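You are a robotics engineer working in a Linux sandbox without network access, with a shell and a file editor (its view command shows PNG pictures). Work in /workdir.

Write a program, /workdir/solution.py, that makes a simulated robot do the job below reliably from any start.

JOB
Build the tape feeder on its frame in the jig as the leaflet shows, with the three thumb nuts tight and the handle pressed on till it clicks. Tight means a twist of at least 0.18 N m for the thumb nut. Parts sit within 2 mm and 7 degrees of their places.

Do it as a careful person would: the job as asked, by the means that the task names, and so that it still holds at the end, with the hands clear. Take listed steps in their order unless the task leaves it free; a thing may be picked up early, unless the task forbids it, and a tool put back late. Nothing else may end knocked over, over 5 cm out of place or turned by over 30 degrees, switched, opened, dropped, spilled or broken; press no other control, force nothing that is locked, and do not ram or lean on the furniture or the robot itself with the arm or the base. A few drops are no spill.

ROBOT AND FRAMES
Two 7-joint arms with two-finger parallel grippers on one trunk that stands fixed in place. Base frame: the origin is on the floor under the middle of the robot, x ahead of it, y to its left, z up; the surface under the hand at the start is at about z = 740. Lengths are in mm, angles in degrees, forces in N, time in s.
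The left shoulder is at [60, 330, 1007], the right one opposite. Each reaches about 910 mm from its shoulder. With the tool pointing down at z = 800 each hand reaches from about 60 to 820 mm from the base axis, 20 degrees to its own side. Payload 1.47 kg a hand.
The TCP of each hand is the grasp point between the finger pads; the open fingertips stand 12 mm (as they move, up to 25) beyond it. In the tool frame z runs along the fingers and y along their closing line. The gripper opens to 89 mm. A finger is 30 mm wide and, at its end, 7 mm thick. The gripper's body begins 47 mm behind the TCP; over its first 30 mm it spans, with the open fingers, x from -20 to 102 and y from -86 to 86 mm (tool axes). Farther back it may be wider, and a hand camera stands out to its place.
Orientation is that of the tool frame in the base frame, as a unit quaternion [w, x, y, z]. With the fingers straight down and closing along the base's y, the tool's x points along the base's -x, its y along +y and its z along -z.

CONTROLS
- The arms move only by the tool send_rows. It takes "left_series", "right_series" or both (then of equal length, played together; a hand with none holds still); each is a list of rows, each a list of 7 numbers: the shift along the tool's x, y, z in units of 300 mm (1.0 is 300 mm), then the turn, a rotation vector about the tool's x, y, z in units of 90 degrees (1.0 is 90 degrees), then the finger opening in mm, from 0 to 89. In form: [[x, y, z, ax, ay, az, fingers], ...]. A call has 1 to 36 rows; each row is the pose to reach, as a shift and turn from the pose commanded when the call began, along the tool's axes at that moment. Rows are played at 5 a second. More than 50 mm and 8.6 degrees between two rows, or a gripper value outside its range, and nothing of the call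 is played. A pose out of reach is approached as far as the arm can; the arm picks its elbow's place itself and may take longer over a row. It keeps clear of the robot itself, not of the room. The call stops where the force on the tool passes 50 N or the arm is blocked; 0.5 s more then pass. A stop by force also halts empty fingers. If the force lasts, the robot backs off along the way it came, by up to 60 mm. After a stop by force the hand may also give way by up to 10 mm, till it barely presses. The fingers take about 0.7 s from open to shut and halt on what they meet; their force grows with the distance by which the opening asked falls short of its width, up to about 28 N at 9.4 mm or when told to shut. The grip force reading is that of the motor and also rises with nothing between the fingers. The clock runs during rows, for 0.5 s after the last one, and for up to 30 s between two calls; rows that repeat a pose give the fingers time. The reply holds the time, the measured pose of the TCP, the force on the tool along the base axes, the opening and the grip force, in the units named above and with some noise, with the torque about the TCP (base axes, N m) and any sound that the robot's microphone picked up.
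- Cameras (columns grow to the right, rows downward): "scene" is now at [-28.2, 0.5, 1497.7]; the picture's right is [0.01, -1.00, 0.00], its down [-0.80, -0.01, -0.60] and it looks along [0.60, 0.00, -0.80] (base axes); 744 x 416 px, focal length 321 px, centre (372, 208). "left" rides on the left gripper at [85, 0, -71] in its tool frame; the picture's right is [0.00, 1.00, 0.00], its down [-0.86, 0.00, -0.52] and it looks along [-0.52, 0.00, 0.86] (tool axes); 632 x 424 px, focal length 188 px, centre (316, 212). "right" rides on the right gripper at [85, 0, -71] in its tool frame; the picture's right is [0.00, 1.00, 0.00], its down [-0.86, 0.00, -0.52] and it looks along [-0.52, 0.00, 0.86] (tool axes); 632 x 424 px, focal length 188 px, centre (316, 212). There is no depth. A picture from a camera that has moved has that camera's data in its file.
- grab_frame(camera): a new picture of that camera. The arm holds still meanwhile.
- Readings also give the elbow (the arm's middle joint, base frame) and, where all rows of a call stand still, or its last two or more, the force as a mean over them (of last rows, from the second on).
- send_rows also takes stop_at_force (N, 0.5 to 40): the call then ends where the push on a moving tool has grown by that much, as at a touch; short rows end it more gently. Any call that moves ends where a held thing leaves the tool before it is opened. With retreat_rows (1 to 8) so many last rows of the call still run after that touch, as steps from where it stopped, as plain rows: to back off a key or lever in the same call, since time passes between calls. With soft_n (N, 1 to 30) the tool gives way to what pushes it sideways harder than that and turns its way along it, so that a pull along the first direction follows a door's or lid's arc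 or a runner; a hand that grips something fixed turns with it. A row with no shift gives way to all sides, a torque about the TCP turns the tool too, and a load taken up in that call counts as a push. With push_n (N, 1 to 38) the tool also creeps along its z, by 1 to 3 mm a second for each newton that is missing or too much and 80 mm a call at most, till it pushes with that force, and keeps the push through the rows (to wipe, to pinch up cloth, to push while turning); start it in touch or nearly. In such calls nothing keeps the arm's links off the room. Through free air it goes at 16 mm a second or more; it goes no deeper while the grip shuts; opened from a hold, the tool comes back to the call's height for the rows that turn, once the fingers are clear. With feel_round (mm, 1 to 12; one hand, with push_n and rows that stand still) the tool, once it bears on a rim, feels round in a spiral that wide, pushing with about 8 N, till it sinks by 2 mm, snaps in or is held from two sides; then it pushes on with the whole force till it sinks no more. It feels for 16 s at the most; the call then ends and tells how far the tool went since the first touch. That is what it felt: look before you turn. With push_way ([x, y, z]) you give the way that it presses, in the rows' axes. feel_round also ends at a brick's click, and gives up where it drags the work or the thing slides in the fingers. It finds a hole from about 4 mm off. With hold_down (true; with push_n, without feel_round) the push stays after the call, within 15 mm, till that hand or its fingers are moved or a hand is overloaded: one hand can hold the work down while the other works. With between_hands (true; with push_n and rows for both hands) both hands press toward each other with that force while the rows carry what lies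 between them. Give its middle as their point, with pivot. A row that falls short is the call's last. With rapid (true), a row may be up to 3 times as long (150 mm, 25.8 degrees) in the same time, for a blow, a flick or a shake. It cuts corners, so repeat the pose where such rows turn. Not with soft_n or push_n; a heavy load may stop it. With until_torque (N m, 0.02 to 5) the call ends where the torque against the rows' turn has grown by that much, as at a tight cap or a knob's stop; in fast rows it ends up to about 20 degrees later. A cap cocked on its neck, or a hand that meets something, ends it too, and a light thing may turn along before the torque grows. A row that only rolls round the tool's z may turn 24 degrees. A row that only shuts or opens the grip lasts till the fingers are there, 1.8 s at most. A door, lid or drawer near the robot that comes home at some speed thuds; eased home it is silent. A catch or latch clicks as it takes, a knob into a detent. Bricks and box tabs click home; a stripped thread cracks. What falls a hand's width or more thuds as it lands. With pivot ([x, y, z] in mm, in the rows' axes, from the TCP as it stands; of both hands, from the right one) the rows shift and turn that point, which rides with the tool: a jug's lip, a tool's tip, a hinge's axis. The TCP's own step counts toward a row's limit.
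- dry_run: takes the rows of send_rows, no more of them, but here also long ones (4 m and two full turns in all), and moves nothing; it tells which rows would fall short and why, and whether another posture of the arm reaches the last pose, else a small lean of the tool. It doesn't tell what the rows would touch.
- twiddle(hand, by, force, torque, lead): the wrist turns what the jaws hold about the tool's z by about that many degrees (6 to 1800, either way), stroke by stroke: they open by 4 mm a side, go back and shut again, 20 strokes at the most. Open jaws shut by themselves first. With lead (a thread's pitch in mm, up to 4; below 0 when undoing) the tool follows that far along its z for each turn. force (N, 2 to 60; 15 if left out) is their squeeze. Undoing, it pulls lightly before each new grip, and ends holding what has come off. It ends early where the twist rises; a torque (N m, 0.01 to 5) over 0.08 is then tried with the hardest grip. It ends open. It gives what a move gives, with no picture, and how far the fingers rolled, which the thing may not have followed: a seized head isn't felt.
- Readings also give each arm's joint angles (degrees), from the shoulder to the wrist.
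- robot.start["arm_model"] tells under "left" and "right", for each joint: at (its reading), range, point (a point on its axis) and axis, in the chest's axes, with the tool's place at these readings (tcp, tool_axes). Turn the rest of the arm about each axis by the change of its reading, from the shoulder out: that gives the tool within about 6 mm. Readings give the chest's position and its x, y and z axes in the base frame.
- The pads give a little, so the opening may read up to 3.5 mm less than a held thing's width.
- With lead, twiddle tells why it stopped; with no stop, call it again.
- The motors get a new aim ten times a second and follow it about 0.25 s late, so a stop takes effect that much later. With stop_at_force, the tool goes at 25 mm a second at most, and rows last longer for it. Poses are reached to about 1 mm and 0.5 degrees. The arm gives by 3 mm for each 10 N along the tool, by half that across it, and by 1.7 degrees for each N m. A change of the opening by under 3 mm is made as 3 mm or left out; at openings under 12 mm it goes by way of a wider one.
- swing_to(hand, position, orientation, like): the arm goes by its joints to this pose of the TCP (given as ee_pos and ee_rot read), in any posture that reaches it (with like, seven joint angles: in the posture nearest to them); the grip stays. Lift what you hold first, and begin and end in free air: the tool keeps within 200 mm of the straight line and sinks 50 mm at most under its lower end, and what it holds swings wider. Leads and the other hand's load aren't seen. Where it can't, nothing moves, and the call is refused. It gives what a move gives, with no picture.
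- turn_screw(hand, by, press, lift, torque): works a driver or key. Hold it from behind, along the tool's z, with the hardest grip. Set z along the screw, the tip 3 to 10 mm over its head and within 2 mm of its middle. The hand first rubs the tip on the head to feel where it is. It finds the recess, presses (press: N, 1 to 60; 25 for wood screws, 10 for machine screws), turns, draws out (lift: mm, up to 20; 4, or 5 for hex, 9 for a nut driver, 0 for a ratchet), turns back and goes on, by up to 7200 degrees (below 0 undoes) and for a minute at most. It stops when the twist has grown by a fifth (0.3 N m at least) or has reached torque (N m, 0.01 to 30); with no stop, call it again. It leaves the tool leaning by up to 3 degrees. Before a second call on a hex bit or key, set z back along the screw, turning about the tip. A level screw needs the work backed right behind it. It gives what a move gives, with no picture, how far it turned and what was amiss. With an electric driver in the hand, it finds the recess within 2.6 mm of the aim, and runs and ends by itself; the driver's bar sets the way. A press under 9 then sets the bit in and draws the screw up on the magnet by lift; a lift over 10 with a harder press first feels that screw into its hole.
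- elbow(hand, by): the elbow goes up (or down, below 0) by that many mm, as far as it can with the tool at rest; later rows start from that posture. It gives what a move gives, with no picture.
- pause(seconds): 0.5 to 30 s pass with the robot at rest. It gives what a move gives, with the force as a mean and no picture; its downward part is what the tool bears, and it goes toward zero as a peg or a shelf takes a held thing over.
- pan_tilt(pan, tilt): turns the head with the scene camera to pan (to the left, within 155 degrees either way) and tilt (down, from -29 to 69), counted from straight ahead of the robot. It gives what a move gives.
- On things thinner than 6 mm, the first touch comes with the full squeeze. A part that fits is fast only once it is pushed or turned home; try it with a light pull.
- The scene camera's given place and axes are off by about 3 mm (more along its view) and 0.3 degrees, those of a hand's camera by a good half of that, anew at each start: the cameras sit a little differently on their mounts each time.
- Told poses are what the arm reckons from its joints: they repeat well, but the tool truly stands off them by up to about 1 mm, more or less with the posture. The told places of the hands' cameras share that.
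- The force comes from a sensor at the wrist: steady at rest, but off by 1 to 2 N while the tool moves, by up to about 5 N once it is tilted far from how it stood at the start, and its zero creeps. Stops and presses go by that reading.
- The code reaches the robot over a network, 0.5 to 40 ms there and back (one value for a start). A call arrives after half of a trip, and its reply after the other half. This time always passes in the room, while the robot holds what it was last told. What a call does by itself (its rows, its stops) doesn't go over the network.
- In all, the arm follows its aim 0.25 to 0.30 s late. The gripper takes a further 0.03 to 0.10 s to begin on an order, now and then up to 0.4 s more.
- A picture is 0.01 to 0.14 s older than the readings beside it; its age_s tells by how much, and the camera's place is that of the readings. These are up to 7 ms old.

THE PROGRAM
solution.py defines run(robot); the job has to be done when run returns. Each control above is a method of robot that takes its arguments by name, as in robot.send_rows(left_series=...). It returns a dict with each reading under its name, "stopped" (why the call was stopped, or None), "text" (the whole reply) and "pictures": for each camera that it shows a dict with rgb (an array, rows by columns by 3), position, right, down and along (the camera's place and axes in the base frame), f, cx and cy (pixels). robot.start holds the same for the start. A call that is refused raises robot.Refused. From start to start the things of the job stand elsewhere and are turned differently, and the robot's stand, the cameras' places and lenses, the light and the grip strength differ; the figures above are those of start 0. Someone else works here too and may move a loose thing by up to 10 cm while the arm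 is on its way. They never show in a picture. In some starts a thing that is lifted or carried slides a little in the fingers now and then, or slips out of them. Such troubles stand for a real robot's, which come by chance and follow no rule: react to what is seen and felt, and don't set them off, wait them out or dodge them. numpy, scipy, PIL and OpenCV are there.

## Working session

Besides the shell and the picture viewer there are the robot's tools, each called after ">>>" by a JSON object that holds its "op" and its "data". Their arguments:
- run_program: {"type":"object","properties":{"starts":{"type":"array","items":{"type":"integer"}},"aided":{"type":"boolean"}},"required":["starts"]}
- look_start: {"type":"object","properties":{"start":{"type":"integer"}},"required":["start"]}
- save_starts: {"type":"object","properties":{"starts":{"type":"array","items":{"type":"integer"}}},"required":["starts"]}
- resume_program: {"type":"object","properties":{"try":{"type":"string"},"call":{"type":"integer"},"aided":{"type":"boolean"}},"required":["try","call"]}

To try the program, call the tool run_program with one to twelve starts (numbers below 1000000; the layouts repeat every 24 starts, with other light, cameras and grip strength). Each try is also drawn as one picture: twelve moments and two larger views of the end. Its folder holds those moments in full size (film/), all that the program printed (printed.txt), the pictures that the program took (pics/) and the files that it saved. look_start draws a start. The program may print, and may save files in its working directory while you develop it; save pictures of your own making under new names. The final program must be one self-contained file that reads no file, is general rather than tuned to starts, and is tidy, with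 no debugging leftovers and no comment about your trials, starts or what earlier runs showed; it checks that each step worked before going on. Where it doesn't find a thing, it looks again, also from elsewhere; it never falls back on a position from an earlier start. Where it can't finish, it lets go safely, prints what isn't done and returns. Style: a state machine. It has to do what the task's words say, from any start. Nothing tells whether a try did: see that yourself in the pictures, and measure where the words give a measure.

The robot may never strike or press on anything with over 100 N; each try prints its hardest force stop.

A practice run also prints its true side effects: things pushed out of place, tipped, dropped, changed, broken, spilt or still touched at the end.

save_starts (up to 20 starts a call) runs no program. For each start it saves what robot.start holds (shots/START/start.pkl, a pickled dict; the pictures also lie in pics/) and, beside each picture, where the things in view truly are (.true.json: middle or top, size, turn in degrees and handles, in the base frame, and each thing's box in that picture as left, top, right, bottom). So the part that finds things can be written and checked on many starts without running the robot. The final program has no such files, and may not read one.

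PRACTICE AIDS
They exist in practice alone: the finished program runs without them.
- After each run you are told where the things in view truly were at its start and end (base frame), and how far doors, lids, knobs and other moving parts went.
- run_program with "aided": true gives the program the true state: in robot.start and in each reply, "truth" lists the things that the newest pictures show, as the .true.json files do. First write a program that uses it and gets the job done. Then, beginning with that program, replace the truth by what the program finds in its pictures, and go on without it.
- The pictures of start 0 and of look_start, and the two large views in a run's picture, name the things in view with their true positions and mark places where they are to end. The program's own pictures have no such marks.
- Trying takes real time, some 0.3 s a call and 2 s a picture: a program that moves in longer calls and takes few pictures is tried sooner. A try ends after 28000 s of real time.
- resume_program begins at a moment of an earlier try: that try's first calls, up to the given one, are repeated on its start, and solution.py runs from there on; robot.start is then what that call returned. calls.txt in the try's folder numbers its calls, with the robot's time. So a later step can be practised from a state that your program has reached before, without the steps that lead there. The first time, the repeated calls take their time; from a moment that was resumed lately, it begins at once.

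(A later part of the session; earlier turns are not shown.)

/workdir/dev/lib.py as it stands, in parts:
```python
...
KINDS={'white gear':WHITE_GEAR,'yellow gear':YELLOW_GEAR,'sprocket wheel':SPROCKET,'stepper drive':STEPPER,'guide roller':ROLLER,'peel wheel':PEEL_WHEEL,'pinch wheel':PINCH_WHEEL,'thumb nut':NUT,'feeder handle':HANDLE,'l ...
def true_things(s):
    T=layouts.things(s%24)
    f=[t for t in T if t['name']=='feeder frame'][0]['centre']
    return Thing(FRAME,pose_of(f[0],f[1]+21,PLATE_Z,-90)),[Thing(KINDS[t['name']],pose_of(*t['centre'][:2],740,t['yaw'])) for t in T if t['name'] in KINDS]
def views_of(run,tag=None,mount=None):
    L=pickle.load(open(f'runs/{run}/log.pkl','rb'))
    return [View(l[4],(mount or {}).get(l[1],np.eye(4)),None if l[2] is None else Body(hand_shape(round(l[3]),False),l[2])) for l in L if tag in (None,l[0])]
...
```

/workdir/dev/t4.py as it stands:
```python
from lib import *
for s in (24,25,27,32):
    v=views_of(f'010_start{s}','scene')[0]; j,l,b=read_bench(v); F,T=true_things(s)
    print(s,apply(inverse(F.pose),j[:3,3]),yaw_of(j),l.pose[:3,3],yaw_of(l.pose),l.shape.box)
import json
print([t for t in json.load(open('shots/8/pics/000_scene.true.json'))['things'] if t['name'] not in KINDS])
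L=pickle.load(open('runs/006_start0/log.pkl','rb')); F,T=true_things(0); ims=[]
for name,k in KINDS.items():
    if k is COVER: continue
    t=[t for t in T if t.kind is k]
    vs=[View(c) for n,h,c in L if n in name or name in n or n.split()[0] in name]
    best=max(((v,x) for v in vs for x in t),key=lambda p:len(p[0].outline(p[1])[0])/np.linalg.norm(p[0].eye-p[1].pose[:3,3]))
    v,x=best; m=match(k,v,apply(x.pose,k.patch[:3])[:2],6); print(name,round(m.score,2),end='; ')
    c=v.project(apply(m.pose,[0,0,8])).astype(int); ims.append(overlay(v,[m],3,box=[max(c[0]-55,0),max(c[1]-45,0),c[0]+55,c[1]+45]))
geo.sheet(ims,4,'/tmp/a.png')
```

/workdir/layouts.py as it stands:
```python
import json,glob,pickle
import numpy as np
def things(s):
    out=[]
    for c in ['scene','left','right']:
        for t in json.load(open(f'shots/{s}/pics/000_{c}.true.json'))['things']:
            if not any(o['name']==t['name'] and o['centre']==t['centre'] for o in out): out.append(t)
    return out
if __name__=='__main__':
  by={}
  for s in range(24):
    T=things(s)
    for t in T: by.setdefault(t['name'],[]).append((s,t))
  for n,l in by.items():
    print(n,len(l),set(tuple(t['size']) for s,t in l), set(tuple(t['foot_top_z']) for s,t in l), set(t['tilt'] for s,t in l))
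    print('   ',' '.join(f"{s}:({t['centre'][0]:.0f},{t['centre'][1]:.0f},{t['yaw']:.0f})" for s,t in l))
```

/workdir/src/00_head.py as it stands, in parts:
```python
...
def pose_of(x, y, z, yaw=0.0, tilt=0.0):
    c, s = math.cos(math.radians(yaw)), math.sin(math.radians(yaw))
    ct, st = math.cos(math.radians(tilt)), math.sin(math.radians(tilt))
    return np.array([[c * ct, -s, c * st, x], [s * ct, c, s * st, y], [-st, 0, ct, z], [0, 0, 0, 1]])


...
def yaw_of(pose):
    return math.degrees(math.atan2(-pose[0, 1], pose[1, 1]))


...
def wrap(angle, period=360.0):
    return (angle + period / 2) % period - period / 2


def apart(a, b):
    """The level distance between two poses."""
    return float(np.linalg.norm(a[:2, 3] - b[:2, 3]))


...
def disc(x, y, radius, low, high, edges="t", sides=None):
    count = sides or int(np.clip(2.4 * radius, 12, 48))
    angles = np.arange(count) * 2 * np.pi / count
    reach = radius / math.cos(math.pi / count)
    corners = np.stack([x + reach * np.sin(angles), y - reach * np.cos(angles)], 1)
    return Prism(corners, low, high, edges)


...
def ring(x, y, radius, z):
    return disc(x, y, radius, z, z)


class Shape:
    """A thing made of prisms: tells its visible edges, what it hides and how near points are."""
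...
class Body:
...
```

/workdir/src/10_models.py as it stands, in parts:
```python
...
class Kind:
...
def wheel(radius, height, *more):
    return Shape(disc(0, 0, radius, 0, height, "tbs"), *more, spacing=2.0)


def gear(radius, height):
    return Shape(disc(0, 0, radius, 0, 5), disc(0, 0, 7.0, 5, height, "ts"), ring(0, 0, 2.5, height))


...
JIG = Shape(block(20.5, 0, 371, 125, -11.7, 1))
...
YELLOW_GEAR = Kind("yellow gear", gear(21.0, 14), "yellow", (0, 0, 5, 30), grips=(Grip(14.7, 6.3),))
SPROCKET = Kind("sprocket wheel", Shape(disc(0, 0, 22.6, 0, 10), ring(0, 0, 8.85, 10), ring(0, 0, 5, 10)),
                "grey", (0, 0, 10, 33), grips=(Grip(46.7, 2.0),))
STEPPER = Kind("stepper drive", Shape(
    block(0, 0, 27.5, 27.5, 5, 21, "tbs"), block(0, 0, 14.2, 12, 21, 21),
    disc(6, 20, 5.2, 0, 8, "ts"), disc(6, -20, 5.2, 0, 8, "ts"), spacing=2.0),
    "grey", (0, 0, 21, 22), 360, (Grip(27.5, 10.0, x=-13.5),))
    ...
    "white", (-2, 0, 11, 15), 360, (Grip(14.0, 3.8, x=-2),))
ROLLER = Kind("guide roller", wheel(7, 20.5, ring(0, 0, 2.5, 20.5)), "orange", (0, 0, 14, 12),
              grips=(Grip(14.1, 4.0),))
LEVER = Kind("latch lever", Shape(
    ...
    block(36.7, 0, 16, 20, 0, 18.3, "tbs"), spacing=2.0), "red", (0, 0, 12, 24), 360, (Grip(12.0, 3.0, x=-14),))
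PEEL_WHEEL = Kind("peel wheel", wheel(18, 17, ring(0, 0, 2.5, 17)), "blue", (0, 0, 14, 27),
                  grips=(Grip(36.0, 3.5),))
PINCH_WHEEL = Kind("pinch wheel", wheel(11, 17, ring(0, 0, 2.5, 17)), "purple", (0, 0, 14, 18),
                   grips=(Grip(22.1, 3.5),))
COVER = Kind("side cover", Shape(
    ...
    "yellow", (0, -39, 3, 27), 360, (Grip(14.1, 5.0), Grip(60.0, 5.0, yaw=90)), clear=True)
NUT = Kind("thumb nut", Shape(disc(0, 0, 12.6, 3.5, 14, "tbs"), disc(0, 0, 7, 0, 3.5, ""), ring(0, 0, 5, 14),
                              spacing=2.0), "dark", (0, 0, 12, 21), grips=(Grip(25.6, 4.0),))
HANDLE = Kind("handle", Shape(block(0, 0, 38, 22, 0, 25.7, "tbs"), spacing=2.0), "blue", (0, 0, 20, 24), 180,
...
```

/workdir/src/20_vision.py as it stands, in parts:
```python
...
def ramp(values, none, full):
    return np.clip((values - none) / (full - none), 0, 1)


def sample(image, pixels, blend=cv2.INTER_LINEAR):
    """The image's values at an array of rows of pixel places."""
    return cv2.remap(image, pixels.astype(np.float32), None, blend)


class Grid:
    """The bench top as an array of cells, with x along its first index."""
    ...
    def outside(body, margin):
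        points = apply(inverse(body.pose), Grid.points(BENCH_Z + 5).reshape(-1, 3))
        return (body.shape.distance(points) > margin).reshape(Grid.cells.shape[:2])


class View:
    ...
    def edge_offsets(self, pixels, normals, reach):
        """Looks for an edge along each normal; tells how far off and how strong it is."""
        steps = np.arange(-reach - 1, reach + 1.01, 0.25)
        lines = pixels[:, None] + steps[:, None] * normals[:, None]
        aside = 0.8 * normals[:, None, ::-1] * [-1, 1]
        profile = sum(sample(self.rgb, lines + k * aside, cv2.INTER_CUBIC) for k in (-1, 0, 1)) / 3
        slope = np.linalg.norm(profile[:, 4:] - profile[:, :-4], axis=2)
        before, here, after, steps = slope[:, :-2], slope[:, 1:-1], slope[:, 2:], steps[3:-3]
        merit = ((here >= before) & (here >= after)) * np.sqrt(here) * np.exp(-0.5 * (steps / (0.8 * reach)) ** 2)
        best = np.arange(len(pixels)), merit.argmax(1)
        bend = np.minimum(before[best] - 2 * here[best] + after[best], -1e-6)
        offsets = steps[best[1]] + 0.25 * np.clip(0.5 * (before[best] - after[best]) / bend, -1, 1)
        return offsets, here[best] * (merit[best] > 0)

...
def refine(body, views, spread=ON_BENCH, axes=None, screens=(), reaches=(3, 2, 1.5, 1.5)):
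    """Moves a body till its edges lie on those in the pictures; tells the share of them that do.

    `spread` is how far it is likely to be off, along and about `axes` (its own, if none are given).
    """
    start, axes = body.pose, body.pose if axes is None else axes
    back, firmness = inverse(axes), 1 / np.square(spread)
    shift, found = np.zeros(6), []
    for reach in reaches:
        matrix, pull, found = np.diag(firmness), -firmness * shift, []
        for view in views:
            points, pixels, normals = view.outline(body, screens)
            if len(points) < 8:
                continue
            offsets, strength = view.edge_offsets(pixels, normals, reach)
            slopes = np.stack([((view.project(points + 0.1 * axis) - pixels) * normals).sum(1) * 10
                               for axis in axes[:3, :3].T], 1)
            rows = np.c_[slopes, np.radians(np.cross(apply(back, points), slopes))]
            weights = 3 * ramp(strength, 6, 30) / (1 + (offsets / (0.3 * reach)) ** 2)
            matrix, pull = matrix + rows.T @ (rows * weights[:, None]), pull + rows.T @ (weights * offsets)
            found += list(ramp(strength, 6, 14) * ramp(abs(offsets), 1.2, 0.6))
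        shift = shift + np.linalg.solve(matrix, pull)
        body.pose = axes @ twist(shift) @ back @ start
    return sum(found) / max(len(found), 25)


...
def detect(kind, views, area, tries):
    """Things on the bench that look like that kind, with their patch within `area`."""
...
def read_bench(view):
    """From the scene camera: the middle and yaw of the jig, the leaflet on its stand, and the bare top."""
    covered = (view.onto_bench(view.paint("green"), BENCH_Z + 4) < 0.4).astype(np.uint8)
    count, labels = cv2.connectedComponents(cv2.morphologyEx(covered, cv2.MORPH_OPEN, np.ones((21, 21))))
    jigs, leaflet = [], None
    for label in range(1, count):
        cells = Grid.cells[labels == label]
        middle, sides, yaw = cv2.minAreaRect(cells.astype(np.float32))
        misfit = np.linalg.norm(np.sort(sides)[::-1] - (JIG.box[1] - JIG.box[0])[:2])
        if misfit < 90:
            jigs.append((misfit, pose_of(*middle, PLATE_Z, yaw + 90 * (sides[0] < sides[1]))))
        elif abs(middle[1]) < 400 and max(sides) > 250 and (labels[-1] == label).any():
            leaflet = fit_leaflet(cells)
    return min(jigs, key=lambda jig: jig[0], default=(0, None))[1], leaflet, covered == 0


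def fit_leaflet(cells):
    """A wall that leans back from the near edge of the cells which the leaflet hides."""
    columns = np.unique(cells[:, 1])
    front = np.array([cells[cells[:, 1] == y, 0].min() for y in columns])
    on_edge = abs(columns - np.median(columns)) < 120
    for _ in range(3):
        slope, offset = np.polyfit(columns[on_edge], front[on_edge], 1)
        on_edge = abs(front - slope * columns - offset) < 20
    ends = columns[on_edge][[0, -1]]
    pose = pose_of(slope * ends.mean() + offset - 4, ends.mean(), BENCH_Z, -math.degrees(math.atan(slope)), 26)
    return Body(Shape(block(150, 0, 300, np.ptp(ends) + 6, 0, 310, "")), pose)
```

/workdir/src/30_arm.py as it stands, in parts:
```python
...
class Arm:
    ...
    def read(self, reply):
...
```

View /tmp/a.png

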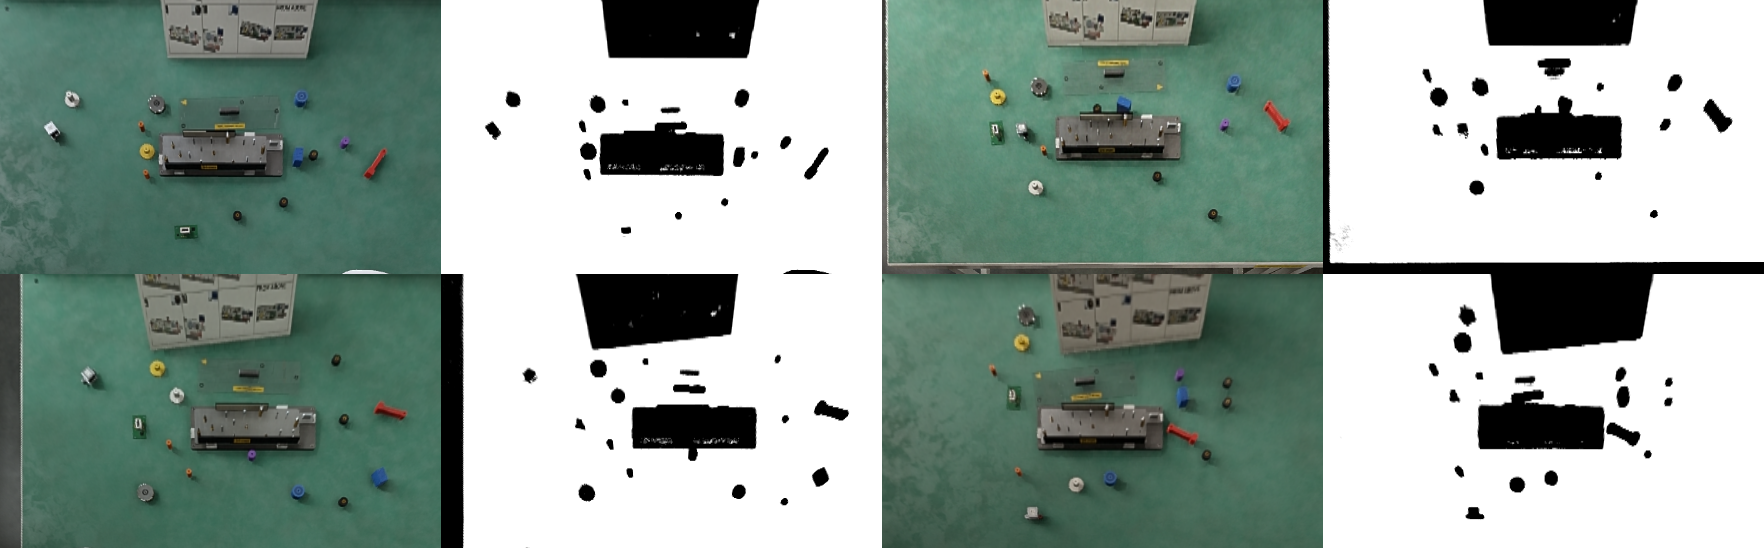

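```bash
cd /workdir; python - <<'E'
s=open('src/20_vision.py').read()
s=s.replace('''    count, labels = cv2.connectedComponents(cv2.morphologyEx(covered, cv2.MORPH_OPEN, np.ones((21, 21))))
''','''    large = cv2.morphologyEx(cv2.medianBlur(covered, 7), cv2.MORPH_OPEN, np.ones((21, 21)))
    count, labels = cv2.connectedComponents(large)
''')
s=s.replace('''        if misfit < 90:
            jigs.append((misfit, pose_of(*middle, PLATE_Z, yaw + 90 * (sides[0] < sides[1]))))
        elif abs(middle[1]) < 400 and max(sides) > 250 and (labels[-1] == label).any():
            leaflet = fit_leaflet(cells)
''','''        if abs(middle[1]) < 400 and (labels[-1] == label).sum() * Grid.PITCH > 250:
            leaflet = fit_leaflet(cells)
        elif misfit < 90:
            jigs.append((misfit, pose_of(*middle, PLATE_Z, yaw + 90 * (sides[0] < sides[1]))))
''')
s=s.replace("np.ptp(ends) + 6","np.ptp(ends) + 20")
open('src/20_vision.py','w').write(s)
E
python dev/t4.py
```

```text
24 [19.  14.5  0. ] 90.0 [864.47 -51.   740.  ] -1.1857363074404958e-13 (array([   0., -220.,    0.]), array([300., 220., 310.]))
25 [15.5  8.   0. ] 90.0 [903.52 -48.   740.  ] 0.1403752254221098 (array([   0., -223.,    0.]), array([300., 223., 310.]))
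27 [18.  7.  0.] 90.0 [834.15   0.   740.  ] 6.23151435613944 (array([   0., -220.,    0.]), array([300., 220., 310.]))
32 [13. 19.  0.] 90.0 [821.51 -85.5  740.  ] 6.203022248545828 (array([   0. , -221.5,    0. ]), array([300. , 221.5, 310. ]))
[{'name': 'feeder frame', 'centre': [576.0, -2.0, 766.0], 'size': [352.0, 102.0, 37.0], 'yaw': -90.0, 'tilt': 0, 'foot_top_z': [748.0, 785.0], 'box': [314, 170, 436, 204]}]
white gear 0.7; yellow gear 0.57; sprocket wheel 0.7; stepper drive 0.73; guide roller 0.99; peel wheel 0.94; pinch wheel 0.92; thumb nut 0.94; feeder handle 0.9; latch lever 0.74; feeder control card 0.89; 
```

View /tmp/a.png

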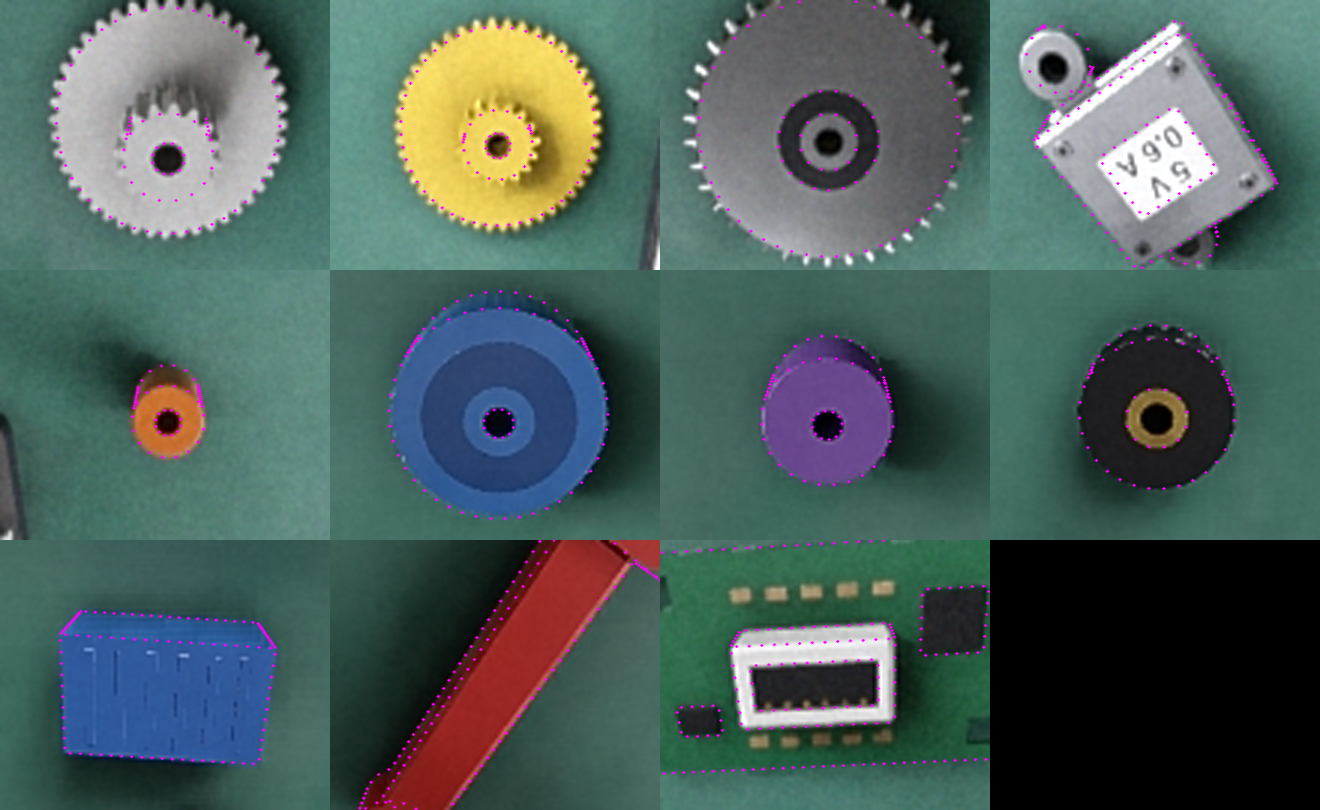

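```bash
cd /workdir; python - <<'E'
s=open('src/10_models.py').read()
s=s.replace('disc(0, 0, radius, 0, 5), disc(0, 0, 7.0, 5, height, "ts"), ring(0, 0, 2.5, height))','disc(0, 0, radius, 0, 5, "tb"), disc(0, 0, 7.0, 5, height, "s"), ring(0, 0, 2.5, height))')
s=s.replace('''Kind("sprocket wheel", Shape(disc(0, 0, 22.6, 0, 10), ring(0, 0, 8.85, 10), ring(0, 0, 5, 10)),
                "grey",''','''Kind("sprocket wheel", Shape(disc(0, 0, 22.6, 0, 10), *(ring(0, 0, r, 10) for r in (2.5, 5, 8.85))),
                "grey",''')
s=s.replace('''disc(6, 20, 5.2, 0, 8, "ts"), disc(6, -20, 5.2, 0, 8, "ts"), spacing=2.0)''','''*(disc(6, y, 5.2, 0, 8) for y in (-20, 20)), *(ring(6, y, 2.5, 8) for y in (-20, 20)), spacing=2.0)''')
s=s.replace('wheel(18, 17, ring(0, 0, 2.5, 17)), "blue", (0, 0, 14, 27),\n                  grips','wheel(18, 17, ring(0, 0, 5.9, 17), ring(0, 0, 12.9, 17)), "blue",\n                  (0, 0, 14, 27), grips')
s=s.replace('"tbs"), *more, spacing=2.0)','"tbs"), ring(0, 0, 2.5, height), *more, spacing=2.0)')
s=s.replace('wheel(7, 20.5, ring(0, 0, 2.5, 20.5)), "orange", (0, 0, 14, 12),\n              grips','wheel(7, 20.5), "orange", (0, 0, 14, 12), grips')
s=s.replace('wheel(11, 17, ring(0, 0, 2.5, 17)), "purple", (0, 0, 14, 18),\n                   grips','wheel(11, 17), "purple", (0, 0, 14, 18), grips')
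s=s.replace('''ring(0, 0, 5, 14),
                              spacing=2.0), "dark", (0, 0, 12, 21), grips''','''ring(0, 0, 5, 14),
                              ring(0, 0, 2.6, 14), spacing=2.0), "dark", (0, 0, 12, 21), grips''')
open('src/10_models.py','w').write(s)
s=open('src/20_vision.py').read()
s=s.replace('''        aside = 0.8 * normals[:, None, ::-1] * [-1, 1]
        profile = sum(sample(self.rgb, lines + k * aside, cv2.INTER_CUBIC) for k in (-1, 0, 1)) / 3
''','''        aside = 0.7 * normals[:, None, ::-1] * [-1, 1]
        profile = sum(sample(self.rgb, lines + k * aside, cv2.INTER_CUBIC) for k in range(-2, 3)) / 5
''')
s=s.replace("ramp(abs(offsets), 1.2, 0.6)","ramp(abs(offsets), 1.3, 0.7)")
open('src/20_vision.py','w').write(s)
E
cat > dev/t3.py <<'E'
from lib import *
for s in map(int,sys.argv[1:]):
    V=views_of(f'010_start{s}','survey'); F,T=true_things(s)
    j,l,b=read_bench(views_of(f'010_start{s}','scene')[0])
    for v in V: v.screens=(l,)
    area=Grid.outside(Body(JIG,F.pose),1)&Grid.outside(l,1)&(cv2.morphologyEx(b.astype(np.uint8),cv2.MORPH_CLOSE,np.ones((35,35)))>0)
    for k in KINDS.values():
        t0=time.time(); D=detect(k,V,area,5); out=[]
        for d in D:
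            t=min(T,key=lambda t:apart(t.pose,d.pose)); e=apart(t.pose,d.pose)
            out.append(f"{'*' if t.kind is k and e<8 else t.kind.name[:5] if e<25 else '-'}{d.score:.2f}/{d.share:.1f}"+(f"[{wrap(yaw_of(t.pose)-yaw_of(d.pose),k.period):.0f}]" if t.kind is k and e<8 and k.period else ''))
        print(s,k.name[:9],' '.join(out))
E
python dev/t3.py 24 25 27 32
```

```text
24 white gea stepp0.62/0.8 *0.69/0.8 -0.24/0.6 contr0.67/0.4 -0.15/0.6
24 yellow ge *0.82/0.9 -0.31/0.6 -0.33/0.2 yello0.47/0.7 yello0.47/0.6
24 sprocket  *0.89/1.0 white0.76/0.9 stepp0.53/0.8 side 0.23/0.5 contr0.65/0.6
24 stepper d *0.83/1.0[1] sproc0.51/1.0 white0.61/1.0 side 0.33/0.4 side 0.35/0.4
24 guide rol *0.98/0.8 *0.99/0.8
24 peel whee handl0.28/1.0 *0.97/1.0 handl0.14/0.8 -0.15/0.2 handl0.16/0.7
24 pinch whe *0.94/1.0
24 thumb nut side 0.21/0.7 *0.92/0.6 *0.98/0.6 *0.90/0.6 -0.27/0.2
24 handle *0.86/1.0[-0] peel 0.55/1.0 handl0.30/1.0 handl0.25/0.8 handl0.37/0.8
24 latch lev latch0.44/0.9 latch0.56/0.9 *0.94/0.9[-0] -0.36/0.9
24 control c stepp0.48/0.9 white0.46/0.9 white0.49/0.9 -0.32/0.6 stepp0.47/0.9
24 side cove -0.24/0.3 *0.46/0.6[0] *0.48/0.6[0] *0.45/0.6[0] yello0.24/0.2
25 white gea *0.58/0.7 stepp0.43/0.7 -0.11/0.0 -0.03/0.0 contr0.52/0.5
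25 yellow ge *0.56/1.0 -0.43/0.5 -0.42/0.4 -0.14/0.6 -0.16/0.3
25 sprocket  *0.88/1.0 white0.44/1.0 -0.12/1.0 -0.08/1.0 -0.10/1.0
25 stepper d *0.92/1.0[-0] white0.47/1.0 sproc0.48/1.0 -0.17/1.0 -0.26/1.0
25 guide rol *0.96/1.0 *0.99/1.0
25 peel whee *0.98/1.0 handl0.66/1.0 handl0.57/0.6
25 pinch whe *0.90/1.0
25 thumb nut -0.16/1.0 -0.07/1.0 -0.10/1.0 -0.18/1.0 -0.14/1.0
25 handle peel 0.62/0.9 *0.99/1.0[-0] handl0.49/0.8 handl0.67/0.9 peel 0.35/0.6
25 latch lev latch0.40/0.8 latch0.45/0.6 *0.82/0.8[-0] -0.31/0.7
25 control c white0.31/0.9 white0.32/0.9 stepp0.36/1.0 white0.29/0.9 *0.97/0.4[0]
25 side cove yello0.17/0.6 *0.70/0.6[-0] *0.69/0.6[-0] side 0.48/0.6 side 0.39/0.6
27 white gea *0.55/0.8 stepp0.56/0.4 contr0.56/0.3 -0.10/0.0
27 yellow ge *0.61/1.0 -0.27/0.6 -0.20/0.4 -0.22/0.5 yello0.22/0.7
27 sprocket  *0.87/1.0 white0.60/1.0 stepp0.47/0.8 contr0.54/0.7 side 0.18/0.4
27 stepper d *0.85/1.0[1] white0.35/1.0 sproc0.44/1.0 -0.20/1.0 contr0.51/0.9
27 guide rol *0.98/1.0 *0.98/1.0
27 peel whee *0.96/1.0 handl0.46/0.9 handl0.17/0.7 handl0.26/0.5
27 pinch whe *0.96/0.9
27 thumb nut side 0.24/0.7 side 0.20/0.4 sproc0.39/0.6 *0.92/0.7 *0.98/0.7
27 handle peel 0.58/1.0 *0.92/1.0[-0] handl0.49/1.0 peel 0.46/0.4 handl0.50/0.8
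27 latch lev latch0.41/0.6 latch0.52/0.6 *0.93/0.6[-0]
27 control c white0.31/0.9 white0.28/0.9 white0.27/0.9 stepp0.37/0.4 *0.95/0.5[-1]
27 side cove -0.20/0.7 *0.73/0.6[-0] *0.73/0.6[-0] -0.17/0.5 -0.23/0.0
32 white gea *0.73/1.0 stepp0.64/0.9 contr0.48/0.3 -0.16/0.3 white0.41/0.7
32 yellow ge *0.70/1.0 -0.29/0.5 -0.30/0.6 -0.23/0.5 yello0.26/0.7
32 sprocket  *0.82/1.0 white0.48/1.0 stepp0.69/0.9 side 0.21/0.4 contr0.36/0.6
32 stepper d *0.92/1.0[1] sproc0.43/1.0 white0.49/1.0 side 0.30/0.4 contr0.55/0.9
32 guide rol *1.00/0.9 *0.98/1.0
32 peel whee handl0.33/1.0 *0.95/1.0 handl0.12/0.8 handl0.18/0.7 -0.10/0.0
32 pinch whe *0.96/1.0
32 thumb nut side 0.33/0.7 side 0.28/0.6 *0.91/0.7 *0.93/0.7 *0.99/0.7
32 handle *1.00/1.0[-0] peel 0.49/1.0 handl0.47/1.0 peel 0.26/0.2 peel 0.43/0.9
32 latch lev latch0.40/0.8 latch0.46/0.6 *0.84/0.6[-1]
32 control c stepp0.54/1.0 white0.36/1.0 white0.38/1.0 white0.35/1.0 *0.97/0.5[0]
32 side cove -0.23/0.6 *0.51/0.6[0] *0.59/0.6[0] -0.23/0.1 -0.24/0.2
```

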